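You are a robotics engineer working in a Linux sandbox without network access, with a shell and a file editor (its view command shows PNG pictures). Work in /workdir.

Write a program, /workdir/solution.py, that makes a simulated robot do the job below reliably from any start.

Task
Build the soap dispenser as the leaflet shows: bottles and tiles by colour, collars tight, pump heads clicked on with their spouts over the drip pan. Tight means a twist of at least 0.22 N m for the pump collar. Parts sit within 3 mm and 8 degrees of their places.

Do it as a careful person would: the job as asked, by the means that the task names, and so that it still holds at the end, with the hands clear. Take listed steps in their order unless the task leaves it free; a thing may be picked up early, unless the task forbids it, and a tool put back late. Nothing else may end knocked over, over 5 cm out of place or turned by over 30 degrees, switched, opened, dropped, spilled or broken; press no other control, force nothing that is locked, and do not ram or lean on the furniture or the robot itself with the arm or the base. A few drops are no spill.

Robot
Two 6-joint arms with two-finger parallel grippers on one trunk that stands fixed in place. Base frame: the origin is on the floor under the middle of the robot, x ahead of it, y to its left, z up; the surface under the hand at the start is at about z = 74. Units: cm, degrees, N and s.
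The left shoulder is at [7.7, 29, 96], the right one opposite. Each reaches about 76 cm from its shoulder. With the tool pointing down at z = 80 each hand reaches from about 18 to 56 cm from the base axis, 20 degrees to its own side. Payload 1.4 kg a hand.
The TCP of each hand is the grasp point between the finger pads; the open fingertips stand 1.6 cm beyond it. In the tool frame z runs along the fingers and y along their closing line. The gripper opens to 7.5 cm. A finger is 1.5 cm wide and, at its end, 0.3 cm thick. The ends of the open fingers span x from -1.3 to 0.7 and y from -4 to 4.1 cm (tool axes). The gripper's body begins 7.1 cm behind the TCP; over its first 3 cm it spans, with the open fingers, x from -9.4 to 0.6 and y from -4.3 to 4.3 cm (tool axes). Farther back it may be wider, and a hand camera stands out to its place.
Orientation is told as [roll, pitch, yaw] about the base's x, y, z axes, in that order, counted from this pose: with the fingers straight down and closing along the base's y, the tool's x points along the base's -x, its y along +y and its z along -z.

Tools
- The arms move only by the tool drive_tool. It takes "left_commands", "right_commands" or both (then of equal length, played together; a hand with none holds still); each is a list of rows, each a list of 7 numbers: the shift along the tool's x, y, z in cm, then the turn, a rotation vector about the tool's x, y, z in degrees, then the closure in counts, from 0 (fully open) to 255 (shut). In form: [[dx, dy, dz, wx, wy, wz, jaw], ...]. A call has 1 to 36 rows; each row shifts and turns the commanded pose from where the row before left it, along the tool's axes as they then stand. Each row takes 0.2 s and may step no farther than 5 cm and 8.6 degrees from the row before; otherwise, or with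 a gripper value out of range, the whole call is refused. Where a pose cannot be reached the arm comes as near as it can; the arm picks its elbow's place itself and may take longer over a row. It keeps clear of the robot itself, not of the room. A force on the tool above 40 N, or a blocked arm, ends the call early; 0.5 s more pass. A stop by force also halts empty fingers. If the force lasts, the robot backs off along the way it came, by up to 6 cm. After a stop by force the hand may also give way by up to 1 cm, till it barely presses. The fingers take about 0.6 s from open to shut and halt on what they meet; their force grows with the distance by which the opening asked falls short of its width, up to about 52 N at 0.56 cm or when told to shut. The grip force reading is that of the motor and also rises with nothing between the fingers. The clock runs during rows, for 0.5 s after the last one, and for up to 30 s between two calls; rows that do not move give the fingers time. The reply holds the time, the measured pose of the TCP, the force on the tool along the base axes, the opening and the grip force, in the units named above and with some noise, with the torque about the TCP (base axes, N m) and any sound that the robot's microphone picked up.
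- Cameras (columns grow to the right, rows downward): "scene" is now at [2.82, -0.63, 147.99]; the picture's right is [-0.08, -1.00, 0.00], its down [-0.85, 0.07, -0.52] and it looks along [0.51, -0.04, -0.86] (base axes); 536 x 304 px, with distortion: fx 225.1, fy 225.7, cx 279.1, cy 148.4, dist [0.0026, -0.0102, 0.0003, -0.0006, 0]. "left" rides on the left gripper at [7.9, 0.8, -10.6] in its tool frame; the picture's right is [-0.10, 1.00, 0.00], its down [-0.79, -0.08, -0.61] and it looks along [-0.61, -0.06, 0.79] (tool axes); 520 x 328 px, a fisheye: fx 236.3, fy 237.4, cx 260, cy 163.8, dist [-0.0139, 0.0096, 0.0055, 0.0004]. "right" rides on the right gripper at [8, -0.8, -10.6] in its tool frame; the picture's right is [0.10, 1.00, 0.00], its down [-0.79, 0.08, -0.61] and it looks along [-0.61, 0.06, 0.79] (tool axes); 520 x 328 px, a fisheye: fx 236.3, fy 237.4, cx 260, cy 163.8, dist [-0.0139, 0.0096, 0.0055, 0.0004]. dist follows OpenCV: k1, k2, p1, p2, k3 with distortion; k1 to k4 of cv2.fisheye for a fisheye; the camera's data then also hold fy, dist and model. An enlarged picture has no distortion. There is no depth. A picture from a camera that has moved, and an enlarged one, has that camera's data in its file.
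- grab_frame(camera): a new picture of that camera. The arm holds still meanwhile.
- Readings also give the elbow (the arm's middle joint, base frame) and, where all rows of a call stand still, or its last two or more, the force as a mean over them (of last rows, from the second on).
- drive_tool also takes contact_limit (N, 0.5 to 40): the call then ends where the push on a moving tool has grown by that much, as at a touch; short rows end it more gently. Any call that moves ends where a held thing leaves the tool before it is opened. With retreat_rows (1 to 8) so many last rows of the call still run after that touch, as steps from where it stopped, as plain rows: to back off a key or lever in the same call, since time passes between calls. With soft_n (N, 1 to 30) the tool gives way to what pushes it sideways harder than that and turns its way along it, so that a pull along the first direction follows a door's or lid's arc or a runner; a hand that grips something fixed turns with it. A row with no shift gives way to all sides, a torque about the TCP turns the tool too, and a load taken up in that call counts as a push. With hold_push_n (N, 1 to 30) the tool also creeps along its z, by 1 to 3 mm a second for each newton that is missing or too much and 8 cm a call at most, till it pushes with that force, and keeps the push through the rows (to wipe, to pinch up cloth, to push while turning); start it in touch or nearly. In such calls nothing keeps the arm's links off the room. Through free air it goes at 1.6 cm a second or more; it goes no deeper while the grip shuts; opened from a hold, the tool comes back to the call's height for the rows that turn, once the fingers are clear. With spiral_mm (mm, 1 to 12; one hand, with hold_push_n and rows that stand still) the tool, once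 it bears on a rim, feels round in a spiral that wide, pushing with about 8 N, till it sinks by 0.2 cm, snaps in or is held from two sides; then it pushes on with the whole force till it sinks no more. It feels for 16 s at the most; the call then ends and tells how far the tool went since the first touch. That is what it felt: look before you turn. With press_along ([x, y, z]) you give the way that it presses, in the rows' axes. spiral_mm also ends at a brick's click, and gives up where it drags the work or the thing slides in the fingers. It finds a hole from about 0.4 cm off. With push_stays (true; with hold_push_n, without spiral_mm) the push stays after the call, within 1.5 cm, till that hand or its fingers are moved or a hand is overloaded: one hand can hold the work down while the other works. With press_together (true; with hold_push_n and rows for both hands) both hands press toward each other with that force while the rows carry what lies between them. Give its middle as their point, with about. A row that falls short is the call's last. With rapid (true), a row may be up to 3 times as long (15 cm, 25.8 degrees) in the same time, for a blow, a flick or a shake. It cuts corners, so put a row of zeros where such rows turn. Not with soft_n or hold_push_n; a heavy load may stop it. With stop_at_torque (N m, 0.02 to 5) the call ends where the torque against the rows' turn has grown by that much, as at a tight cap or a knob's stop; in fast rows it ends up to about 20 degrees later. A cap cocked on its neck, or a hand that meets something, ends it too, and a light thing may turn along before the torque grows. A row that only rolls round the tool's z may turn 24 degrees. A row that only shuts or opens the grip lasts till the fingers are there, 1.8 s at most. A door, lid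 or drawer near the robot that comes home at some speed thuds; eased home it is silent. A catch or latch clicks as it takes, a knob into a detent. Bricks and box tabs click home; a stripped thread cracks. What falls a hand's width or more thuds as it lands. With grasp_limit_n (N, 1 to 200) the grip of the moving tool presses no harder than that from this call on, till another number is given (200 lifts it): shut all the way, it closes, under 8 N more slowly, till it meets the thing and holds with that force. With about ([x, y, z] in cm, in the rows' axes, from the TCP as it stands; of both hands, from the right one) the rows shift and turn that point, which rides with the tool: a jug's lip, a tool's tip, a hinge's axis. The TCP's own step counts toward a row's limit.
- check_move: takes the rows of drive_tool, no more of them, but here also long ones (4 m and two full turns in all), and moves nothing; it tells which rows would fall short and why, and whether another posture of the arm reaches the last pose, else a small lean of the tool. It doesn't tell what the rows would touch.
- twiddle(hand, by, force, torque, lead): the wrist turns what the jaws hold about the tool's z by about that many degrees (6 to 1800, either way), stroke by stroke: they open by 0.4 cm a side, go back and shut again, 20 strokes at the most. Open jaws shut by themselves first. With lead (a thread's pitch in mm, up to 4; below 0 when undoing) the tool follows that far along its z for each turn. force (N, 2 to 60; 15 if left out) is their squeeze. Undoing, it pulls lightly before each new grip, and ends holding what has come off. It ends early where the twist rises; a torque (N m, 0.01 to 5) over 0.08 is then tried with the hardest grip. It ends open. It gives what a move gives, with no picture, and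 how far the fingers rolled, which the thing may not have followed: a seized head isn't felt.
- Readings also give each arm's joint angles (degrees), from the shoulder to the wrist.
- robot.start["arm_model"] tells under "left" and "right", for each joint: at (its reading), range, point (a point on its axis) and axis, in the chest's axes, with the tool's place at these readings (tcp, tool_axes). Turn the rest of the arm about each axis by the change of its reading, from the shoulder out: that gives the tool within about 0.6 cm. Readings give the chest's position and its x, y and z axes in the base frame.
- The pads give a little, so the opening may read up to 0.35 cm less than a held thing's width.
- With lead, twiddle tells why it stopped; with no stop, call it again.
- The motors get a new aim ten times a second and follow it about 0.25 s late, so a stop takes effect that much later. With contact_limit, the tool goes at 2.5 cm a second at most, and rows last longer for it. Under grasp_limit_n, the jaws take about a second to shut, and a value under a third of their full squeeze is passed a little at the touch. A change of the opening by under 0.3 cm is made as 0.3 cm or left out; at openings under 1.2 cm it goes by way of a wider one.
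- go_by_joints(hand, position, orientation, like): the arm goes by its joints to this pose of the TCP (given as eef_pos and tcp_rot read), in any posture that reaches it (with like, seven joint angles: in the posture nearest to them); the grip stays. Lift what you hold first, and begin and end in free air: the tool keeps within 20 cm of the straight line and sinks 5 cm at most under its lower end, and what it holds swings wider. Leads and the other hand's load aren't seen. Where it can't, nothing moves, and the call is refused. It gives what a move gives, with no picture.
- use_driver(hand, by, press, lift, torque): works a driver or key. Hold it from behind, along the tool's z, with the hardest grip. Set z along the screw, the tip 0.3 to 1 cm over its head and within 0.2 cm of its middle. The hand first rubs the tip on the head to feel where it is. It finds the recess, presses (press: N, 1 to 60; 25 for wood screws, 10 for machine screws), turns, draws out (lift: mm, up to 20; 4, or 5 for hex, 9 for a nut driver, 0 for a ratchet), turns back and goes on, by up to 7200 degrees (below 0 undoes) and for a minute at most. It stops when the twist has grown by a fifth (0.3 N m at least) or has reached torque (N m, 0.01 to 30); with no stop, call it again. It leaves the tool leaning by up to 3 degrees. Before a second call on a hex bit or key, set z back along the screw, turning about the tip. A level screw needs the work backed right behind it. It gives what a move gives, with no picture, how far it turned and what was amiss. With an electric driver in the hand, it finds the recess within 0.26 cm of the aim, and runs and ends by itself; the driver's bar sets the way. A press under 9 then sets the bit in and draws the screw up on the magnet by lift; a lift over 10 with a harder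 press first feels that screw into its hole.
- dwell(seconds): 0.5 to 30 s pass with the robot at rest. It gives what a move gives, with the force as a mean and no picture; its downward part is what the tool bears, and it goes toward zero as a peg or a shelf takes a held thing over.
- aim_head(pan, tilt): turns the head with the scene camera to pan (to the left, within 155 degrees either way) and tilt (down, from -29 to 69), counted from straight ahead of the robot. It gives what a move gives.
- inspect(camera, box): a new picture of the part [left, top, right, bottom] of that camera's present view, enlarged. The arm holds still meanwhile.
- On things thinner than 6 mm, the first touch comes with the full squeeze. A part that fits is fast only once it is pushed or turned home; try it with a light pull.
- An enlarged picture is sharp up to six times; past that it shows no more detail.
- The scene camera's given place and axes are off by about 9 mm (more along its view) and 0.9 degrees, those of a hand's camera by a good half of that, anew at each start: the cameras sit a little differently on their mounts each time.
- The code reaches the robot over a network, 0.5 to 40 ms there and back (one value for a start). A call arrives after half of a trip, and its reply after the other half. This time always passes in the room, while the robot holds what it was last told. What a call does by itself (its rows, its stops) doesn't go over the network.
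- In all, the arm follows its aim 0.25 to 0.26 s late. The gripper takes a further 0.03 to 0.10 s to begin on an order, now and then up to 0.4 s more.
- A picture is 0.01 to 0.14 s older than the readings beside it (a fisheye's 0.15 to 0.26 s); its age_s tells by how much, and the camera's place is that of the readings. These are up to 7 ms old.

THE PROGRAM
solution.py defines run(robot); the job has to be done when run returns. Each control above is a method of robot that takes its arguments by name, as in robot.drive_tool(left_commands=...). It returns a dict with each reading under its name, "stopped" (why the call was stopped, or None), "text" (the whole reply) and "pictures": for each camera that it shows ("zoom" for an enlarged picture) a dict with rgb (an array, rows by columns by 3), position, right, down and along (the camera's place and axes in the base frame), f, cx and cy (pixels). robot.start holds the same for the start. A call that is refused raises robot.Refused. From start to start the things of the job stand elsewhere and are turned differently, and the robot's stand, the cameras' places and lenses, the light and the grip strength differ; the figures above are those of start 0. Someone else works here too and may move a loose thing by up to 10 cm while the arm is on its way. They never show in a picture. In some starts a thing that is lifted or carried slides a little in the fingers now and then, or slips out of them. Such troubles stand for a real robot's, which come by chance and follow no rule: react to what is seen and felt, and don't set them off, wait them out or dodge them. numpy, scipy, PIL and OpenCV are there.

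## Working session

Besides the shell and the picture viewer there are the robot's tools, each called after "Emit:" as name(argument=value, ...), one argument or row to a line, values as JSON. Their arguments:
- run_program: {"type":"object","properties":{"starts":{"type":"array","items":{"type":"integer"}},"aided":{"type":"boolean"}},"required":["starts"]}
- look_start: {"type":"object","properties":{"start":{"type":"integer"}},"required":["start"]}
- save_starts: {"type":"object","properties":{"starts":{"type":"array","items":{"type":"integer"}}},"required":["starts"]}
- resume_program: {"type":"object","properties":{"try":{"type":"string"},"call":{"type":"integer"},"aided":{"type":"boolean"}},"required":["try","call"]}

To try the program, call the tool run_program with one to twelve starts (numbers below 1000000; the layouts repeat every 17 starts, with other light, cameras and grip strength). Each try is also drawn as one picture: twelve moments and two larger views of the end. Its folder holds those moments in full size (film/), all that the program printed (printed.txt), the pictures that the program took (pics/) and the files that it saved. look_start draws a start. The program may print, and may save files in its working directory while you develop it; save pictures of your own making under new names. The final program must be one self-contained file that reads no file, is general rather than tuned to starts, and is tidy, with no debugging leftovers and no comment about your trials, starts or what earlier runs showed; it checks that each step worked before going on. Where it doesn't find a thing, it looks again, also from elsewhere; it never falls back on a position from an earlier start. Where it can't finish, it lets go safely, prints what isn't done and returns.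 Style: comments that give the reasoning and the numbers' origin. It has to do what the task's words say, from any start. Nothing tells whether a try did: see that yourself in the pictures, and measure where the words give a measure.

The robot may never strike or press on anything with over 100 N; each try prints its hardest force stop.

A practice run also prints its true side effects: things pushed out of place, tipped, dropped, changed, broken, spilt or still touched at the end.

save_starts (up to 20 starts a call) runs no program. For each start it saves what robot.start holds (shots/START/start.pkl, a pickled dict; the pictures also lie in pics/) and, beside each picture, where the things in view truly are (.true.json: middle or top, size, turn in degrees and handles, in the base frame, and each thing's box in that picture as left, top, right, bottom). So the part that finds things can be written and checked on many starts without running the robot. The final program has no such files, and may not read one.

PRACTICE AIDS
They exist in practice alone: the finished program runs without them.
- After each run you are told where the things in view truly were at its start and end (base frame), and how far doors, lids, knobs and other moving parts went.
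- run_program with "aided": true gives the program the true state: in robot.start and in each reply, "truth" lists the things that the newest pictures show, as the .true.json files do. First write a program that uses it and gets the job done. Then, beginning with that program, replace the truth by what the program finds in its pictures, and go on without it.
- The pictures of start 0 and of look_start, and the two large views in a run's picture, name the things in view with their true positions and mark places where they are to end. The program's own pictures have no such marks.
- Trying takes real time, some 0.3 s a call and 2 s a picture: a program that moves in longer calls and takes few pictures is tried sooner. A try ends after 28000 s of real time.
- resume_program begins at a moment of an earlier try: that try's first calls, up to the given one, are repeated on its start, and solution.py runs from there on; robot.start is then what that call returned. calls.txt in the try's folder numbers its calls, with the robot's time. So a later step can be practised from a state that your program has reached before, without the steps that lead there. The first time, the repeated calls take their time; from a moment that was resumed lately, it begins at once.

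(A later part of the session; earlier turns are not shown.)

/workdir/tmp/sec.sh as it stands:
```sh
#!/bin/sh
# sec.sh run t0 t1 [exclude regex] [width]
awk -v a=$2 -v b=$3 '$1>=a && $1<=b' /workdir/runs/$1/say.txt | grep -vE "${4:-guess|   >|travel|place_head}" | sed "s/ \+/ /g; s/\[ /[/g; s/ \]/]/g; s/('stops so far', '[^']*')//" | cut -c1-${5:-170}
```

Emit:
run_program(
  starts=[8,2,5,7,10],
  aided=true,
)

```text
start 8: the program did not end by itself; ended at 918 s after 677 calls; force stops 0; side effects: none; picture: runs/041_start8/film.png
truly, at the start (base frame, cm): green refill bottle middle [49.4, 20.4, 80.2], turned -103.0 degrees; green name tile middle [42.5, 7.4, 76.4], turned -90.0 degrees; pump insert middle [55.5, -30.5, 82.1], turned -90.0 degrees; pink refill bottle middle [50.5, 8.5, 80.2], turned 116.0 degrees; pink name tile middle [42.5, 23.0, 76.4], turned -90.0 degrees; pump insert middle [55.5, -36.0, 82.1], turned -90.0 degrees; orange refill bottle middle [64.0, 26.3, 79.7], turned 129.0 degrees; orange name tile middle [42.5, 15.2, 76.4], turned -90.0 degrees; pump insert middle [55.5, -41.5, 82.1], turned -90.0 degrees; black yoke middle [38.0, -10.0, 76.2], turned -90.0 degrees; steel drip pan middle [33.3, 19.7, 75.6], turned 66.0 degrees; pump collar middle [46.3, -26.8, 75.9], turned 125.0 degrees; pump head middle [30.3, -26.7, 75.8], turned -9.0 degrees; pump collar middle [44.9, -34.9, 75.9], turned 77.0 degrees; pump head middle [35.9, -36.0, 75.8], turned -90.0 degrees; pump collar middle [39.6, -48.1, 75.9], turned -98.0 degrees
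truly, at the end (base frame, cm): green refill bottle middle [58.8, -5.1, 78.7], turned -90.0 degrees; green name tile middle [48.7, -3.5, 78.0], turned -90.0 degrees; pink refill bottle middle [60.2, -12.1, 79.0], turned 65.0 degrees; pink name tile middle [48.5, -10.0, 78.0], turned -90.0 degrees; orange refill bottle middle [59.6, -19.8, 78.2], turned 107.0 degrees; orange name tile middle [48.8, -16.7, 78.0], turned -90.0 degrees; black yoke middle [63.4, -11.2, 76.6], turned -77.0 degrees; steel drip pan middle [45.5, -10.1, 77.2], turned 90.0 degrees; pump head middle [30.3, -26.7, 75.8], turned -9.0 degrees; pump collar middle [44.9, -34.9, 75.9], turned 77.0 degrees; pump head middle [35.9, -36.0, 75.8], turned -90.0 degrees; pump head middle [32.6, -16.9, 75.8], turned 178.0 degrees; brown work board middle [44.0, -10.0, 79.7], turned -90.0 degrees; dispenser base middle [49.3, -10.1, 80.3], turned -90.0 degrees; soap dispenser leaflet middle [77.4, -7.9, 87.3], turned -88.0 degrees
pink tile: something holds the arm up
drip pan: something holds the arm up
pump head: the pump head slipped out of the fingers
pink bottle: the pink bottle slipped out of the fingers
yoke: the yoke slipped out of the fingers
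pink pump insert: the pump insert slipped out of the fingers
pink collar: the collar slipped out of the fingers
orange collar: something holds the arm up
collar: something holds the arm up

start 2: the program ran to its end; ended at 880 s after 677 calls; force stops 0; side effects: none; picture: runs/041_start2/film.png
truly, at the start (base frame, cm): green refill bottle middle [52.0, 28.8, 80.2], turned -80.0 degrees; green name tile middle [37.5, 17.4, 76.4], turned -90.0 degrees; pump insert middle [50.5, -20.5, 82.1], turned -90.0 degrees; pink refill bottle middle [50.1, 16.1, 80.2], turned -141.0 degrees; pink name tile middle [37.5, 33.0, 76.4], turned -90.0 degrees; pump insert middle [50.5, -26.0, 82.1], turned -90.0 degrees; orange refill bottle middle [51.5, 36.3, 80.2], turned 43.0 degrees; orange name tile middle [37.5, 25.2, 76.4], turned -90.0 degrees; pump insert middle [50.5, -31.5, 82.1], turned -90.0 degrees; black yoke middle [33.0, 0.0, 76.2], turned -90.0 degrees; steel drip pan middle [26.6, 19.3, 75.6], turned 98.0 degrees; pump collar middle [45.3, -20.3, 75.9], turned -92.0 degrees; pump head middle [25.8, -12.3, 75.8], turned -84.0 degrees; pump collar middle [38.8, -29.0, 75.9], turned -101.0 degrees; pump head middle [31.5, -24.2, 75.8], turned -105.0 degrees; pump collar middle [37.4, -36.9, 75.9], turned 75.0 degrees
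truly, at the end (base frame, cm): green refill bottle middle [47.6, 6.5, 81.8], turned 180.0 degrees; green name tile middle [43.7, 6.6, 78.0], turned -90.0 degrees; pump insert middle [47.5, -6.6, 83.7], turned -92.0 degrees; pink refill bottle middle [47.6, 0.0, 81.8], turned 180.0 degrees; pink name tile middle [43.7, 0.0, 78.0], turned -90.0 degrees; pump insert middle [47.7, 0.0, 83.7], turned -97.0 degrees; orange refill bottle middle [47.6, -6.6, 81.8], turned -90.0 degrees; orange name tile middle [43.7, -6.6, 78.0], turned -90.0 degrees; pump insert middle [47.5, 6.5, 83.7], turned -134.0 degrees; black yoke middle [47.6, -0.1, 84.9], turned -90.0 degrees; steel drip pan middle [40.4, -0.1, 77.2], turned 90.0 degrees; pump collar middle [47.6, -6.6, 87.3], turned -115.0 degrees; pump head middle [45.5, 0.0, 90.1], turned -90.0 degrees; pump collar middle [47.6, 0.0, 87.3], turned -56.0 degrees; pump head middle [45.4, 6.5, 90.4], turned -90.0 degrees; pump collar middle [47.6, 6.5, 87.3], turned 15.0 degrees
pink tile: the pink tile slipped out of the fingers
drip pan: the drip pan slipped out of the fingers
pink bottle: the pink bottle slipped out of the fingers
yoke: the yoke slipped out of the fingers
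pink pump insert: the pump insert slipped out of the fingers
orange collar: the collar slipped out of the fingers
green pump head: the pump head slipped out of the fingers
The dispenser is built.

start 5: the program ran to its end; ended at 1041 s after 808 calls; force stops 0; side effects: none; picture: runs/041_start5/film.png
truly, at the start (base frame, cm): green refill bottle middle [59.3, 26.0, 80.2], turned -69.0 degrees; green name tile middle [42.5, 17.4, 76.4], turned -90.0 degrees; pump insert middle [55.5, -20.5, 82.1], turned -90.0 degrees; pink refill bottle middle [51.7, 17.5, 80.2], turned -20.0 degrees; pink name tile middle [42.5, 33.0, 76.4], turned -90.0 degrees; pump insert middle [55.5, -26.0, 82.1], turned -90.0 degrees; orange refill bottle middle [53.3, 36.1, 80.2], turned 101.0 degrees; orange name tile middle [42.5, 25.2, 76.4], turned -90.0 degrees; pump insert middle [55.5, -31.5, 82.1], turned -90.0 degrees; black yoke middle [38.0, 0.0, 76.2], turned -90.0 degrees; steel drip pan middle [35.4, 22.6, 75.6], turned -114.0 degrees; pump collar middle [49.5, -15.5, 75.9], turned -81.0 degrees; pump head middle [35.2, -19.9, 75.8], turned 171.0 degrees; pump collar middle [47.1, -25.6, 75.9], turned -135.0 degrees; pump head middle [35.9, -26.0, 75.8], turned -90.0 degrees; pump collar middle [46.0, -33.0, 75.9], turned -90.0 degrees
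truly, at the end (base frame, cm): green refill bottle middle [52.6, 6.5, 81.8], turned -90.0 degrees; green name tile middle [48.8, 6.6, 78.0], turned -90.0 degrees; pump insert middle [52.5, -6.6, 83.7], turned -120.0 degrees; pink refill bottle middle [52.6, -0.1, 81.8], turned -90.0 degrees; pink name tile middle [48.7, 0.0, 78.0], turned -90.0 degrees; pump insert middle [52.6, -0.1, 83.7], turned -118.0 degrees; orange refill bottle middle [52.6, -6.6, 81.8], turned 90.0 degrees; orange name tile middle [48.8, -6.7, 78.0], turned -90.0 degrees; pump insert middle [52.6, 6.5, 83.7], turned -14.0 degrees; black yoke middle [52.6, -0.1, 84.9], turned -90.0 degrees; steel drip pan middle [45.4, -0.1, 77.2], turned 90.0 degrees; pump collar middle [52.6, -6.6, 87.3], turned -82.0 degrees; pump head middle [50.5, 6.5, 90.1], turned -89.0 degrees; pump collar middle [52.6, 6.5, 87.3], turned -150.0 degrees; pump head middle [50.5, 0.0, 90.3], turned -90.0 degrees; pump collar middle [52.6, -0.1, 87.3], turned -139.0 degrees
orange tile: the orange tile slipped out of the fingers
drip pan: the drip pan does not come free
drip pan: the drip pan slipped out of the fingers
drip pan: the drip pan slipped out of the fingers
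pink bottle: the pink bottle slipped out of the fingers
yoke: the yoke slipped out of the fingers
pink pump insert: the pump insert slipped out of the fingers
pink collar: the collar slipped out of the fingers
pink pump head: the pump head slipped out of the fingers
The dispenser is built.

start 7: the program ran to its end; ended at 1064 s after 732 calls; force stops 0; side effects: none; picture: runs/041_start7/film.png
truly, at the start (base frame, cm): green refill bottle middle [59.0, 20.2, 80.2], turned -90.0 degrees; green name tile middle [47.5, 12.4, 76.4], turned -90.0 degrees; pump insert middle [60.5, -25.5, 82.1], turned -90.0 degrees; pink refill bottle middle [59.0, 12.4, 80.2], turned -90.0 degrees; pink name tile middle [47.5, 28.0, 76.4], turned -90.0 degrees; pump insert middle [60.5, -31.0, 82.1], turned -90.0 degrees; orange refill bottle middle [55.1, 32.5, 80.2], turned 66.0 degrees; orange name tile middle [47.5, 20.2, 76.4], turned -90.0 degrees; pump insert middle [60.5, -36.5, 82.1], turned -90.0 degrees; black yoke middle [43.0, -5.0, 76.2], turned -90.0 degrees; steel drip pan middle [44.1, 19.1, 75.6], turned 90.0 degrees; pump collar middle [51.0, -24.0, 75.9], turned -90.0 degrees; pump head middle [40.9, -24.0, 75.8], turned -90.0 degrees; pump collar middle [51.0, -31.0, 75.9], turned -90.0 degrees; pump head middle [37.6, -30.3, 75.8], turned 157.0 degrees; pump collar middle [54.3, -43.5, 75.9], turned 171.0 degrees
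truly, at the end (base frame, cm): green refill bottle middle [57.6, 1.7, 81.8], turned -90.0 degrees; green name tile middle [53.8, 1.6, 78.0], turned -89.0 degrees; pump insert middle [57.6, -4.9, 83.7], turned -121.0 degrees; pink refill bottle middle [57.6, -4.9, 81.8], turned -90.0 degrees; pink name tile middle [53.8, -5.0, 78.0], turned -90.0 degrees; orange refill bottle middle [57.6, -11.5, 81.8], turned 90.0 degrees; orange name tile middle [47.5, 20.2, 76.4], turned -92.0 degrees; pump insert middle [57.6, -11.5, 83.7], turned -43.0 degrees; black yoke middle [57.6, -5.0, 84.9], turned -90.0 degrees; steel drip pan middle [50.4, -5.1, 77.2], turned 90.0 degrees; pump collar middle [57.6, -4.9, 87.3], turned -149.0 degrees; pump head middle [55.5, -4.9, 90.4], turned -89.0 degrees; pump collar middle [57.6, -11.5, 87.3], turned -86.0 degrees; pump head middle [55.5, 1.7, 90.1], turned -91.0 degrees; pump collar middle [57.6, 1.7, 87.3], turned -100.0 degrees; pump head middle [55.4, -11.6, 90.1], turned -90.0 degrees
orange tile: the orange tile slipped out of the fingers
orange tile: no hand can take it there
orange tile: no hand can take it there
orange tile: no hand can take it there
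orange tile: no hand can take it there
orange tile: no hand can take it there
GIVEN UP orange tile
drip pan: the drip pan slipped out of the fingers
orange bottle: the orange bottle slipped out of the fingers
yoke: the yoke slipped out of the fingers
orange pump insert: the pump insert slipped out of the fingers
orange collar: the collar slipped out of the fingers
pink pump head: the pump head slipped out of the fingers
The dispenser is built.

start 10: the program ran to its end; ended at 3530 s after 1620 calls; force stops 0; side effects: none; picture: runs/041_start10/film.png
truly, at the start (base frame, cm): green refill bottle middle [48.9, 16.4, 80.2], turned -94.0 degrees; green name tile middle [32.5, 7.4, 76.4], turned -90.0 degrees; pump insert middle [45.5, -30.5, 82.1], turned -90.0 degrees; pink refill bottle middle [38.3, 8.3, 80.2], turned -66.0 degrees; pink name tile middle [32.5, 23.0, 76.4], turned -90.0 degrees; pump insert middle [45.5, -36.0, 82.1], turned -90.0 degrees; orange refill bottle middle [42.3, 24.5, 80.2], turned 86.0 degrees; orange name tile middle [32.5, 15.2, 76.4], turned -90.0 degrees; pump insert middle [45.5, -41.5, 82.1], turned -90.0 degrees; black yoke middle [28.0, -10.0, 76.2], turned -90.0 degrees; steel drip pan middle [23.1, 20.0, 75.6], turned -85.0 degrees; pump collar middle [36.0, -29.0, 75.9], turned -90.0 degrees; pump head middle [30.7, -27.2, 75.8], turned -171.0 degrees; pump collar middle [36.4, -34.3, 75.9], turned -19.0 degrees; pump head middle [21.5, -39.3, 75.8], turned -88.0 degrees; pump collar middle [34.6, -41.7, 75.9], turned -155.0 degrees
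truly, at the end (base frame, cm): green refill bottle middle [46.9, -5.5, 83.1], turned -91.0 degrees; green name tile middle [38.5, -3.5, 78.0], turned -90.0 degrees; pump insert middle [42.5, -16.7, 83.7], turned -62.0 degrees; pink refill bottle middle [42.5, -10.1, 81.8], turned 0.0 degrees; pink name tile middle [32.5, 22.9, 76.4], turned -90.0 degrees; pump insert middle [42.6, -10.2, 83.7], turned 20.0 degrees; orange refill bottle middle [42.5, -16.6, 81.8], turned 0.0 degrees; orange name tile middle [38.9, -16.7, 78.0], turned -90.0 degrees; pump insert middle [47.3, -5.7, 85.0], turned -75.0 degrees; black yoke middle [42.5, -10.1, 85.7], turned -138.0 degrees; steel drip pan middle [35.5, -10.0, 77.2], turned -90.0 degrees; pump collar middle [36.0, -29.1, 75.9], turned -90.0 degrees; pump head middle [40.5, -10.2, 90.2], turned -90.0 degrees; pump collar middle [42.5, -16.6, 87.3], turned -5.0 degrees; pump head middle [40.4, -16.7, 90.2], turned -91.0 degrees; pump collar middle [42.5, -10.2, 87.4], turned -150.0 degrees
pink tile: the pink tile slipped out of the fingers
pink tile: no hand can take it there
pink tile: the pink tile is not where it was
pink tile: the pink tile is not where it was
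pink tile: the pink tile is not where it was
pink tile: it is nowhere to be seen
pink tile: the pink tile is not where it was
pink tile: it is nowhere to be seen
pink tile: it is nowhere to be seen
pink tile: no hand can take it there
pink tile: the pink tile is not where it was
GIVEN UP pink tile
drip pan: the drip pan slipped out of the fingers
orange bottle: the orange bottle slipped out of the fingers
yoke: the yoke slipped out of the fingers
orange pump insert: the pump insert slipped out of the fingers
green collar: the collar slipped out of the fingers
pink collar: it does not go in
green pump head: the pump head slipped out of the fingers
green pump head: the pump head is not where it was
green pump head: no hand can take it there
green pump head: the pump head is not where it was
green pump head: the pump head is not where it was
green pump head: it is nowhere to be seen
green pump head: no hand can take it there
green pump head: the pump head is not where it was
green pump head: no hand can take it there
green pump head: the pump head is not where it was
GIVEN UP green pump head
The dispenser is built.
```

```bash
cd /workdir; tail -5 runs/041_start8/printed.txt; tail -3 runs/041_start8/calls.txt | cut -c1-200; tmp/sec.sh 041_start8 790 920 "guess|place_head|locate|   >|pick miss|travel" 150 | tail -50
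```

```text
yoke: the yoke slipped out of the fingers
pink pump insert: the pump insert slipped out of the fingers
pink collar: the collar slipped out of the fingers
orange collar: something holds the arm up
collar: something holds the arm up
675 918.2 s drive_tool
676 918.2 s grab_frame
677 918.3 s inspect
796 fit collar [0.02 0.02 -0.01 0.04 -0.02 -0.02] [0.03 0.01 0.04 0.59 0.41 0.96] sup 0.45 0.27 score 0.21 90 [f352]
796 fit collar [-0.01 0.02 0.12 0.39 16.32 -0.] [0.05 0.01 0.04 2.82 0.38 5.17] sup 0.66 0.41 score 0.27 115 [f353]
796 SLID [-0.01 0.02 0.12 0.39 16.32 -0.] 
796 align [0.54 0.94 0.83 13.01 9.42 0.11] 
799 fit collar [0.03 0.02 0. -0.03 -0.08 0.01] [0.03 0.01 0.04 0.79 0.4 0.81] sup 0.5 0.36 score 0.2 75 [f356]
799 fit collar [-0.58 0.06 0. -0.33 8.51 0.14] [0.07 0.02 0.11 4. 2.29 4.13] sup 0.71 0.61 score 0.3 60 [f357]
799 SLID [-0.58 0.06 0. -0.33 8.51 0.14] 
799 align [0.97 0.99 1.06 8.98 3.31 0.61] 
801 fit collar [-0.02 0. -0.02 0. 0. -0.05] [0.04 0.02 0.05 0.87 0.55 0.71] sup 0.45 0.31 score 0.2 38 [f360]
801 fit collar [-0.14 -0.03 0.09 2.16 12.26 1.61] [0.06 0.04 0.05 3.76 0.64 2.89] sup 0.68 0.5 score 0.35 80 [f361]
801 SLID [-0.14 -0.03 0.09 2.16 12.26 1.61] 
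801 align [0.99 1.03 0.92 10.99 5.01 -2.3] 
804 fit collar [-0.1 -0.02 -0.08 0.15 0.13 0.07] [0.04 0.02 0.05 0.95 0.39 0.53] sup 0.49 0.29 score 0.2 60 [f364]
804 fit collar [-0.08 0.01 -0.16 -0.28 6.97 -0.28] [0.05 0.04 0.05 3.81 0.53 1.84] sup 0.52 0.37 score 0.28 98 [f365]
804 SLID [-0.08 0.01 -0.16 -0.28 6.97 -0.28] 
804 align [0.71 1.33 0.93 7.61 1.97 1.1] 
804 TRUTH [('pump collar', [52.7, -14.7, 92.4], -118.0, 14), ('pump collar', [53.7, -7.8, 91.7], -111.0, 5)] 
804 felt [0.71 1.33 5.13 7.61 1.97 1.1] 
804 BLOCKED 1 
804 TRUTH [('pump collar', [52.7, -14.7, 92.4], -118.0, 14), ('pump collar', [53.7, -7.8, 91.7], -111.0, 5)] 
807 fit collar [-0.12 -0.02 -0.1 0.08 0.19 0.06] [0.04 0.02 0.05 1.01 0.53 0.46] sup 0.24 0.09 score 0.12 52 [f368]
807 fit collar [-0.88 -0.05 0.45 3.55 -9.44 0.77] [0.06 0.04 0.12 4.92 0.69 1.69] sup 0.55 0.44 score 0.2 55 [f369]
807 align [0.86 1.04 1.07 3.06 -4.02 0.28] 
809 fit collar [-0.03 -0.01 -0.02 0.05 0.09 -0.02] [0.04 0.04 0.05 1.03 0.56 0.5] sup 0.13 0.01 score 0.06 23 [f372]
809 fit collar [-0.11 -0.02 -0.08 1.68 11.27 0.47] [0.06 0.04 0.06 4.42 0.47 1.53] sup 0.44 0.19 score 0.25 102 [f373]
809 align [0.91 0.94 1.08 2.74 -4. 0.42] 
812 fit collar [-0.09 -0.01 -0.08 0.04 0.23 0.02] [0.04 0.03 0.05 1.02 0.46 0.49] sup 0.18 0.08 score 0.07 25 [f376]
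812 fit collar [-0.34 0.05 0.12 -4.09 11.4 -1.54] [0.06 0.04 0.06 4.5 0.5 1.55] sup 0.53 0.4 score 0.23 105 [f377]
812 align [0.92 0.78 1.12 2.7 -4.32 0.04] 
814 fit collar [-0.08 -0.02 -0.06 0.12 -0.11 0.03] [0.04 0.03 0.05 1.02 0.46 0.49] sup 0.33 0.11 score 0.07 36 [f380]
814 fit collar [-0.47 0.05 0.24 -4.34 11.47 -1.18] [0.06 0.04 0.05 4.51 0.48 1.55] sup 0.56 0.4 score 0.25 105 [f381]
814 align [0.85 0.7 1.15 2.28 -3.66 0.05] 
814 TRUTH [('pump collar', [52.7, -15.2, 92.6], -119.0, 18), ('pump collar', [53.6, -8.2, 92.3], -111.0, 9)] 
814 felt [0.85 0.7 5.35 2.28 -3.66 0.05] 
814 BLOCKED 2 
814 TRUTH [('pump collar', [52.7, -15.2, 92.6], -119.0, 18), ('pump collar', [53.6, -8.2, 92.3], -111.0, 9)] 
817 fit collar [-0.09 -0.03 -0.07 0.17 -0.11 0.06] [0.04 0.02 0.05 1.01 0.48 0.49] sup 0.34 0.31 score 0.07 42 [f384]
817 fit collar [-0.4 0.05 0.15 -4.2 12.81 -1.26] [0.07 0.04 0.06 4.51 0.58 1.58] sup 0.51 0.31 score 0.19 95 [f385]
817 SLID [-0.4 0.05 0.15 -4.2 12.81 -1.26] 
817 align [0.77 0.71 1.44 10.85 5.77 4.7] 
820 TROUBLE orange collar something holds the arm up 
824 fit collar [0. -0.01 -0.02 0.05 -0.17 -0.04] [0.04 0.02 0.05 1.03 0.47 0.38] sup 0.2 0.11 score 0.13 47 [f388]
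824 fit collar [-0.03 -0.03 -0.15 4.08 6.81 0.08] [0.11 0.05 0.1 3.92 0.81 0.75] sup 0.36 0.19 score 0.23 83 [f389]
829 CHECKPOINT 640 orange collar cpu 174.37 
834 FOUND pump head [32.33 -17.95 74.9] -90.83 0.0 
834 FOUND collar [59.75 32.89 75.65] 134.46 90.0 
858 STUDIED pump head 0.92 [32.16 -18.04 74.74] -90.66 3.65 [f394]
879 STUDIED collar 0.34 [60.5 34. 75.75] 53.15 105.32 [f397]
909 FOUND collar [43.41 -20.49 76.55] 91.29 90.0 
918 STUDIED collar 0.67 [44.61 -19. 75.99] -103.4 108.94 [f403]
```

```bash
cd /workdir && tmp/sec.sh 041_start8 735 796 "guess|place_head|locate|pick miss|travel" 165 | sed 's/ M \[[^]]*\]//' | tail -62; ls runs/041_start8 | grep -v "^f[0-9]\|^ck"
```

```text
736 > r 3 [51.79 -2.64 89.6] lag [0.04 -0.05 0.11] [0.17 -0.18 -0.09] F [-2.6 -1.6 -0.3] w 3.29 30.0 
737 > r 2 [51.72 -2.68 89.09] lag [-0.01 -0.09 0.09] [0.13 -0.15 -0.09] F [7.9 4.3 0.7] w 3.29 30.4 
738 > r 2 [51.81 -2.52 88.9] lag [0.07 0.08 0.32] [0.61 -0.23 0.05] F [4.8 1.7 5.3] w 3.29 30.2 
739 > r 2 [51.71 -2.54 88.23] lag [-0.02 0.06 0.1] [0.59 0.03 0.24] F [-9.7 -4.2 -1.3] w 3.29 30.5 
740 > r 2 [51.83 -2.45 88.11] lag [0.08 0.22 0.46] [0.91 -0.38 0.3] F [5.9 3.2 6.6] w 3.29 29.7 
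740 felt [0.08 0.06 -0.05 0.95 -0.16 0.28] 
741 > r 2 [51.7 -2.61 87.81] lag [-0.06 0.05 0.16] [0.26 0.1 0.35] F [-4.42 -1.95 0.35] w 4.08 0.0 
742 > r 6 [51.7 -2.66 91.54] lag [-0.07 0.06 -0.1] [0.37 -0.25 0.36] F [1.67 0.78 -0.9] w 4.08 0.1 
742 CHECKPOINT 562 pink collar cpu 161.68 
742 ===== pink collar right final True tilts 20.0 20.0 cost 5.53 [51.95 -8.94 86.25] 
753 > r 30 [45.94 -25.6 81.19] lag [0.14 -0.09 0.18] [0.13 0.13 0.] F [-0.63 -0.3 2.01] w 4.88 0.0 
753 fit collar [0.03 0.13 0.03 -0.18 -0.03 -0.33] [0.01 0.03 0.03 0.25 0.26 3.78] sup 0.82 0.69 score 0.43 178 [f321]
753 fit collar [0.03 0.13 0.03 -0.18 -0.02 0.73] [0.01 0.03 0.03 0.25 0.26 9.06] sup 0.82 0.72 score 0.44 179 [f322]
755 > r 7 [45.97 -25.45 77.22] lag [0.07 -0.07 0.17] [-0.05 -0.08 0.16] F [-1.47 -0.09 1.53] w 4.88 0.0 
755 fit collar [-0.02 0.02 -0.03 -0.03 -0.01 -0.] [0.01 0.04 0.03 0.14 0.13 1.49] sup 0.89 0.73 score 0.43 194 [f324]
755 fit collar [-0.02 0.04 -0.02 -0.08 -0.01 0.14] [0.01 0.04 0.03 0.25 0.25 4.69] sup 0.89 0.73 score 0.43 195 [f325]
757 > r 2 [45.85 -25.34 77.17] lag [0.03 -0.04 0.13] [-0.06 0.01 0.23] F [0.39 0.15 1.14] w 3.27 30.7 {'grasp_limit_n': 30} 
759 > r 6 [45.88 -25.31 80.5] lag [0.02 0.01 -0.04] [-0.07 0.03 0.33] F [1.7 0.46 -2.36] w 3.27 31.1 
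765 > r 27 [51.73 -9.07 94.33] lag [0. -0.09 -0.05] [-0.1 0.06 -0.35] F [5.63 2.11 1.29] w 3.25 30.2 
765 fit collar [-0.04 -0. 0. 0.02 -0.08 0.01] [0.02 0.01 0.03 0.45 0.33 1.02] sup 0.9 0.85 score 0.49 182 [f327]
765 fit collar [-0.05 0. 0.02 0.27 -0.2 0.56] [0.03 0.01 0.04 1.94 0.4 5.38] sup 0.89 0.84 score 0.49 181 [f328]
765 ===== DROP collar 3 6 [52.53, -10.63, 92.86] 0.0 
770 > r 6 [51.66 -9.11 93.11] lag [0.01 -0. 0.38] [0.05 -0.01 -0.2] F [0.13 0.41 -0.1] w 0.0 39.6 dropped 
770 TROUBLE pink collar the collar slipped out of the fingers 
771 > l 3 [27.15 46.89 101.] lag [0.16 -0.05 -0.05] [-0.04 -0.1 0.03] F [1.28 0.2 0.42] w 3.29 0.1 
773 > r 5 [51.64 -9.1 95.85] lag [-0.05 0.08 -0.12] [-0.03 0.03 0.1] F [-0.77 -0.14 0.16] w 0.0 40.2 
773 CHECKPOINT 576 pink collar cpu 166.6 
776 > r 12 [45.46 -7.21 96.08] lag [-0. -0.03 -0.14] [0.01 0.07 0.51] F [4.97 3.8 1.18] w 0.0 39.8 
776 fit collar [-0.03 -0.01 0.1 -0.57 -0.91 -0.] [0.06 0.02 0.04 0.4 0.4 1.5] sup 0.83 0.79 score 0.38 132 [f330]
776 fit collar [-0.15 0.02 0.17 -0.43 -0.99 -0.41] [0.07 0.02 0.04 0.39 0.42 7.65] sup 0.77 0.65 score 0.42 133 [f331]
776 FOLLOWED collar [-0.02 -0.02 0.1 -0.57 -0.91 -0.] 
776 CHECKPOINT 579 orange collar cpu 166.96 
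776 ===== orange collar right final True tilts 28.0 28.0 cost 5.15 [52.01 -15.54 86.25] 
780 > r 7 [51.51 -8.8 92.38] lag [-0.13 -0.08 0.13] [-0.24 -0.24 0.07] F [-6.55 -3.77 -1.87] w 4.92 0.1 
780 fit collar [-0.06 0.01 0.17 -0.29 -0.85 -0.15] [0.04 0.02 0.04 0.39 0.43 3.9] sup 0.85 0.8 score 0.46 150 [f333]
780 fit collar [-0.06 0.01 0.17 -0.27 -0.9 -0.17] [0.04 0.02 0.04 0.4 0.42 10.2] sup 0.84 0.79 score 0.46 149 [f334]
782 > r 7 [51.59 -8.68 88.67] lag [0.02 0.01 0.21] [-0.1 -0.1 -0.16] F [-0.52 0.24 1.1] w 4.92 0.2 
782 fit collar [0.01 -0.03 -0.07 -0.09 0.09 0.01] [0.04 0.02 0.02 0.34 0.36 1.5] sup 0.82 0.56 score 0.48 146 [f336]
782 fit collar [0.02 -0.04 -0.08 -0.09 0.06 0.05] [0.04 0.02 0.02 0.35 0.36 4.86] sup 0.81 0.63 score 0.48 142 [f337]
784 > r 2 [51.61 -8.73 88.51] lag [0.01 0.01 0.11] [-0.06 -0.23 -0.12] F [1.48 0.77 1.28] w 3.25 30.8 {'grasp_limit_n': 30} 
786 > r 6 [51.45 -8.79 91.59] lag [-0.15 -0.06 -0.33] [-0.28 0.31 -0.15] F [-2.63 -1.3 -3.34] w 3.25 30.5 
788 > r 8 [52.18 -14.53 94.3] lag [0.39 0.9 -0.08] [2.35 -0.69 -0.19] F [7.17 5.04 1.02] w 3.24 28.8 
788 fit collar [0.04 0.02 0.02 0. -0.21 0.01] [0.03 0.01 0.04 0.59 0.43 0.96] sup 0.42 0.18 score 0.2 90 [f340]
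788 fit collar [-0.12 -0.02 -0.48 -0.19 8.48 -0.49] [0.05 0.01 0.05 2.84 0.54 5.2] sup 0.49 0.44 score 0.22 94 [f341]
790 > r 6 [52.42 -14.57 93.63] lag [0.66 0.9 0.85] [2.04 -2.17 0.09] F [-0.69 4.24 9.64] w 3.24 29.4 
790 fit collar [0.07 0.02 0.03 0.01 -0.16 -0.] [0.03 0.01 0.04 0.59 0.5 0.96] sup 0.44 0.18 score 0.19 94 [f344]
790 fit collar [-0.02 0.02 0.26 0.21 16.29 0.06] [0.06 0.01 0.05 2.87 0.38 5.27] sup 0.55 0.4 score 0.26 101 [f345]
790 align [0.73 0.86 0.82 1.88 -2.15 -0.02] 
792 > r 6 [52.34 -14.65 93.67] lag [0.55 0.87 0.81] [1.83 -2.22 0.05] F [0.77 4.83 11.14] w 3.24 29.5 
792 fit collar [0.04 0.02 0.01 0.02 -0.18 -0.01] [0.03 0.01 0.04 0.59 0.44 0.96] sup 0.47 0.27 score 0.19 93 [f348]
792 fit collar [-0.03 0.02 0.21 0.25 16.63 0.23] [0.06 0.01 0.05 2.87 0.35 5.27] sup 0.6 0.45 score 0.26 109 [f349]
792 align [0.65 0.76 0.89 1.81 -2.15 -0.07] 
792 TRUTH [('pump collar', [53.0, -15.5, 92.7], -126.0, 23), ('pump collar', [53.6, -8.5, 92.6], -111.0, 13)] 
792 felt [0.65 0.76 5.09 1.81 -2.15 -0.07] 
792 BLOCKED 0 
792 TRUTH [('pump collar', [53.1, -15.6, 92.7], -126.0, 23), ('pump collar', [53.6, -8.5, 92.6], -111.0, 13)] 
794 > r 3 [52.26 -14.54 93.92] lag [0.51 0.81 0.07] [2. -1.46 -0.1] F [-7.04 -0.8 -2.49] w 3.24 28.8 
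796 > r 6 [52.49 -14.73 93.62] lag [0.7 0.77 0.78] [1.66 -2.65 -0.05] F [-2.35 3. 9.37] w 3.23 29.2 
796 fit collar [0.02 0.02 -0.01 0.04 -0.02 -0.02] [0.03 0.01 0.04 0.59 0.41 0.96] sup 0.45 0.27 score 0.21 90 [f352]
796 fit collar [-0.01 0.02 0.12 0.39 16.32 -0.] [0.05 0.01 0.04 2.82 0.38 5.17] sup 0.66 0.41 score 0.27 115 [f353]
796 SLID [-0.01 0.02 0.12 0.39 16.32 -0.] 
796 align [0.54 0.94 0.83 13.01 9.42 0.11] 
calls.txt
film
film.png
pics
printed.txt
say.txt
solution.py
```

```bash
cd /workdir && for s in 7 10; do grep -A400 "DROP.*tile" runs/041_start$s/say.txt | grep -E "DROP|FOUND|STUDIED|fit .* tile|guess" | head -14 | sed "s/ \+/ /g" | cut -c1-150; done; echo; grep -A60 "DROP drip" runs/041_start5/say.txt | grep -vE "guess|locate|place_head|travel|pick miss|fit" | sed "s/ \+/ /g; s/ M \[[^]]*\]//" | cut -c1-170 | head -24
```

```text
154 ===== DROP orange tile 3 6 [47.06, 20.07, 80.44] 0.0 
165 guess 0.96 [47.3 17.92 74.9 ] -1.37 0.95 0.91 0.88 26 
165 guess 0.92 [46.17 18.65 75.15] -0.95 0.79 0.4 0.74 11 
165 guess 0.9 [47.28 17.91 74.9 ] -1.07 0.95 0.91 0.78 32 
165 guess 0.74 [60.16 13.32 74.9 ] -75.0 0 0 0 0 
165 guess 0.74 [ 61.45 -34.1 74.9 ] 60.48 0.23 0.0 0.2 4 
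165 FOUND orange tile [47.3 17.92 74.9 ] -1.37 0.01 
177 STUDIED orange tile 0.64 [47. 17.44 76.67] -132.98 152.65 [f062]
210 fit orange tile [ 0.11 -0.18 0.05 -0.27 -0.27 -0.2 ] [0.1 0.06 0.28 2.34 0.32 0.95] sup 0.58 0.36 score 0.37 66 [f064]
210 fit orange tile [ 0.12 -0.18 0.04 -0.15 -0.28 -0.15] [0.11 0.07 0.28 2.63 0.32 1.07] sup 0.58 0.36 score 0.37 66 [f065]
246 fit orange tile [-0.51 0.09 -0.27 -3.75 5.06 4.6 ] [0.15 0.04 0.12 0.51 0.82 0.67] sup 0.55 0.2 score 0.3 86 [f067]
246 fit orange tile [-0.66 -0.26 -0.11 3.13 3.86 12.79] [0.2 0.13 0.19 0.92 0.59 1.07] sup 0.42 0.05 score 0.27 81 [f068]
281 fit orange tile [ 0.28 0.06 -0.29 -2.32 -1.08 0.21] [0.09 0.03 0.07 0.78 2.5 0.85] sup 0.84 0.62 score 0.5 87 [f070]
281 fit orange tile [ 0.36 0.09 -0.34 -2.53 -0.75 -0.05] [0.09 0.03 0.07 0.76 2.46 0.87] sup 0.85 0.64 score 0.49 87 [f071]
174 ===== DROP pink tile 4 6 [32.36, 23.17, 81.37] 0.0 
185 guess 0.91 [61.9 -5.88 74. ] -30.0 0 0 0 0 
185 guess 0.91 [61.9 -5.88 74. ] -30.0 0 0 0 0 
185 guess 0.91 [61.58 -5.48 74. ] -30.0 0 0 0 0 
185 guess 0.9 [61.58 -5.96 74. ] -15.0 0 0 0 0 
185 guess 0.9 [61.05 -5.52 74.25] -15.0 0 0 0 0 
185 guess 0.84 [61.54 -4.76 74.25] -30.0 0 0 0 0 
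185 guess 0.83 [32.44 23.18 74.9 ] 7.81 0.42 0.3 0.25 8 
190 guess 0.99 [32.9 23.09 74.9 ] 1.21 0.88 0.78 0.81 34 
190 guess 0.96 [64.93 -9.24 74.25] -30.0 0 0 0 0 
190 guess 0.95 [53.16 -6.3 74. ] 45.0 0 0 0 0 
190 guess 0.94 [64.38 -8.69 74. ] -45.0 0 0 0 0 
190 guess 0.93 [63.89 -8.12 74. ] -60.0 0 0 0 0 
190 FOUND pink tile [32.9 23.09 74.9 ] 1.21 0.01 

227 ===== DROP drip pan 4 6 [45.5, 3.03, 79.97] 0.0 
232 > l 6 [46.46 3.15 79.64] lag [-0.04 0.04 0.01] [ 0.02 -0.06 0.15] F [-0.76 0.18 -0.08] w 0.0 39.1 dropped 
232 TROUBLE drip pan the drip pan slipped out of the fingers 
233 > l 6 [46.44 3.12 83.51] lag [-0.04 -0.02 -0.14] [ 0.18 0.08 -0.1 ] F [-0.65 0.89 -1.04] w 0.0 39.6 
234 > r 3 [ 27.04 -46.94 101.06] lag [ 0.03 -0.08 0.06] [-0.31 0.14 -0.04] F [ 0.27 -0.52 0.39] w 5.23 0.2 
234 CHECKPOINT 173 drip pan cpu 82.64 
238 > l 17 [45.06 0.56 85.95] lag [-0.03 0.01 0.01] [ 0.04 0.27 -0.42] F [ 5.12 -4.09 0.16] w 0.0 39.6 
238 FOLLOWED drip pan [ 0.05 0.04 -0.01 0.25 -1.05 -0.06] 
238 ===== drip pan right final True tilts 1.07 0.0 cost 20.61 [46.49 0.61 76.45] 
248 > l 21 [ 27.19 46.95 100.97] lag [ 0.11 -0.04 -0.09] [0.25 0.18 0.16] F [3.69 2.02 2. ] w 0.0 38.7 
254 > r 27 [46.41 -0.5 82.69] lag [-0.07 -0.17 -0.33] [-0.52 0.37 -0.07] F [ 6.32 5.54 -0.45] w 4.84 0.0 
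256 > r 7 [46.54 -0.13 79.15] lag [ 0.01 -0.07 0.04] [-0.09 -0.23 -0.18] F [1.3 0.88 1.31] w 4.84 0.1 
258 > r 6 [46.49 -0.12 79. ] lag [ 0. -0.03 -0.02] [-0.08 -0.24 -0.08] F [1.19 1.63 0.74] w 4.84 0.1 
260 > r 2 [46.59 0.02 78.97] lag [ 0.08 0.04 -0.08] [-0.07 -0.04 -0.08] F [-4.42 -3.31 0.13] w 3.16 28.9 {'grasp_limit_n': 30} 
262 > r 6 [46.53 -0.01 82.33] lag [ 0.02 0. -0.28] [-0.24 0.04 -0.08] F [-0.64 -1.02 -1.62] w 3.16 28.8 
263 > r 5 [46.45 -0.38 81.19] lag [-0.05 -0.01 -0.16] [0.03 0.07 0.15] F [ 1.75 1.67 -1.85] w 3.16 28.5 
265 > r 6 [46.51 -0.39 79.69] lag [ 0.02 -0.02 0.04] [ 0.08 -0.05 -0.17] F [-1.95 -1.92 -0.18] w 3.16 28.8 
265 align [-0. 0.01 -0.08 0.25 -0.04 -0. ] 
265 TRUTH [('steel drip pan', [45.4, -0.2, 78.2], 90.0, 1)] 
267 > r 2 [46.44 -0.41 79.11] lag [-0.02 -0.04 -0.04] [ 0.09 -0.05 -0.17] F [4.2 4.9 1.2] w 3.16 29.4 
268 > r 2 [46.5 -0.36 78.8 ] lag [0.03 0.06 0.11] [ 0.29 -0.27 -0.17] F [5.7 5. 1.7] w 3.16 29.4 
268 > r 2 [46.48 -0.35 78.71] lag [0.02 0.07 0.35] [ 0.3 -0.18 -0.17] F [2. 3.1 3.8] w 3.16 29.0 
268 felt [ 0.01 0.04 -0.2 0.42 -0.16 -0.01] 
271 > r 9 [46.2 0.42 78.72] lag [-0.1 -1.19 0.29] [-2.34 0.35 0.25] F [-3. -6.3 2.3] w 3.16 29.4 
```

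```bash
cd /workdir && tmp/sec.sh 041_start5 271 372 "guess|place_head|locate|pick miss|travel|fit|CHECK" 150 | sed 's/ M \[[^]]*\]//' | grep -vE "> . [0-9]+ .* w [4-7]\." | head -44
```

```text
271 > r 9 [46.2 0.42 78.72] lag [-0.1 -1.19 0.29] [-2.34 0.35 0.25] F [-3. -6.3 2.3] w 3.16 29.4 
275 > r 16 [46.64 -0.82 78.57] lag [0.07 1.5 0.11] [3.52 -0.37 -0.3] F [-5.1 4.7 5.] w 3.16 28.6 
277 > r 9 [46.47 -0.22 78.64] lag [0.1 0.08 0.22] [0.97 0.34 0.12] F [-5.2 -3.8 4.] w 3.16 29.0 
284 RESULT drip pan [0.01 -0.05 -0.04 -0.1 -0.84 -0.28] 
284 TRUTH [('steel drip pan', [45.4, -0.1, 77.2], 90.0, 0), ('pink name tile', [48.7, 0.0, 78.0], -90.0, 0)] 
284 ===== green bottle left final True tilts 28.05 28.0 cost 4.85 [53.6 7.21 76.45] 
306 > l 2 [60.12 26.32 84.74] lag [-0.01 0.02 0.03] [0.03 -0.05 0.14] F [1.24 -0.44 0.68] w 2.38 30.7 {'grasp_limit_n': 30} 
308 > l 6 [59.95 26.39 87.93] lag [-0.14 -0.01 -0.29] [0.02 0.28 0.09] F [0.33 -0.29 -2.66] w 2.38 30.5 
312 > l 18 [53.13 7.25 90.01] lag [-0.04 -0.05 0.07] [-0.06 -0.09 -0.] F [-0.09 -0.6 1.8] w 2.38 30.0 
314 > l 6 [53.05 7.25 88.2] lag [-0.08 -0.05 0.03] [0.17 -0.19 0.12] F [-1.35 0.49 0.61] w 2.38 30.1 
314 align [-0.03 0.13 -0.04 0.25 -0.01 0.22] 
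316 > l 6 [52.99 7.29 88.25] lag [-0.1 0.07 0.05] [0.13 -0. 0.06] F [1.59 -1.54 0.82] w 2.38 30.1 
316 align [-0.08 0.13 0.01 0.11 0.03 0.19] 
318 > l 6 [53.08 7.25 88.2] lag [-0. 0.02 -0.05] [0.01 -0.01 -0.15] F [-2.94 1.29 -0.1] w 2.38 30.7 
318 align [-0.05 0.03 -0.09 0.1 0.09 -0.33] 
318 TRUTH [('green refill bottle', [52.5, 6.6, 83.5], -91.0, 0), ('pink refill bottle', [51.7, 17.5, 80.2], -20.0, 0)] 
320 > l 2 [53.02 7.26 87.74] lag [-0.05 0.04 0.01] [0. -0.02 -0.25] F [-0.3 -0.3 1.] w 2.38 30.1 
320 > l 2 [53.05 7.25 87.37] lag [-0.02 0.03 0.07] [0. 0.08 -0.15] F [0. -0.2 1.7] w 2.38 30.2 
321 > l 2 [53.05 7.26 86.89] lag [-0.02 0.04 0.03] [-0. -0.03 -0.15] F [-0.5 -1. 0.8] w 2.38 30.7 
322 > l 2 [53.04 7.27 86.36] lag [-0.03 0.04 -0.05] [-0. -0.03 -0.25] F [-4.7 2. -0.2] w 2.38 30.4 
323 > l 2 [53.1 7.26 86.28] lag [0.02 -0. 0.32] [-0.01 -0.23 -0.15] F [2.6 -1.8 6.9] w 2.38 29.4 
323 felt [0.01 0.04 -0.15 0.02 -0.07 -0.31] 
325 > l 2 [53.11 7.24 86.34] lag [0.01 -0.04 0.43] [-0.1 -0.23 -0.3] F [-0.16 -0.18 0.85] w 3.28 0.1 
327 > l 6 [53.09 7.26 89.75] lag [0.01 0. -0.21] [-0.01 -0.14 -0.25] F [0.18 -0.09 -2.4] w 3.28 0.1 
327 RESULT green bottle [0.05 -0.01 -0.07 -0.19 -0.39 0.18] 
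327 TRUTH [('green name tile', [48.7, 6.6, 78.0], -90.0, 0), ('green refill bottle', [52.5, 6.6, 81.8], -90.0, 0)] 
327 ===== pink bottle left final True tilts 27.98 28.0 cost 5.27 [53.59 0.61 76.45] 
335 > l 2 [52.6 18.38 85.05] lag [0.08 -0.03 -0.01] [-0.12 0.04 -0.05] F [-0.2 -0.33 -0.02] w 2.38 28.4 {'grasp_limit_n': 30} 
335 ===== DROP pink bottle 3 6 [51.54, 17.95, 87.41] 0.0 
339 > l 6 [52.59 18.38 87.6] lag [0.07 -0.01 -0.96] [-0.18 0.08 0.01] F [0.31 -0.28 -0.5] w 0.0 11.7 dropped 
339 TROUBLE pink bottle the pink bottle slipped out of the fingers 
341 > l 6 [52.61 18.39 91.5] lag [0.02 0.01 -0.06] [-0. -0.01 -0.] F [-1.95 0.45 -1.46] w 0.0 11.9 
346 > l 16 [27.13 47.04 100.9] lag [0.13 0.01 -0.07] [-0.04 -0.38 -0.1] F [2.55 1.72 1.38] w 0.0 11.4 
346 FOUND pink bottle [52.49 18.04 74.89] -18.77 0.13 
360 > l 13 [45.27 25.28 92.23] lag [-0.08 0.11 0.05] [0.05 0.02 -0.1] F [-0.09 0.19 1.94] w 0.0 11.3 
365 > l 18 [49.38 14.94 92.17] lag [-0.03 0.01 0.03] [-0.12 -0.06 -0.53] F [0.04 0.39 0.54] w 0.0 11.5 
365 STUDIED pink bottle 0.88 [52.7 18.14 74.81] 71.54 0.03 [f154]
365 ===== pink bottle left final True tilts 28.0 28.0 cost 5.27 [53.59 0.61 76.45] 
```

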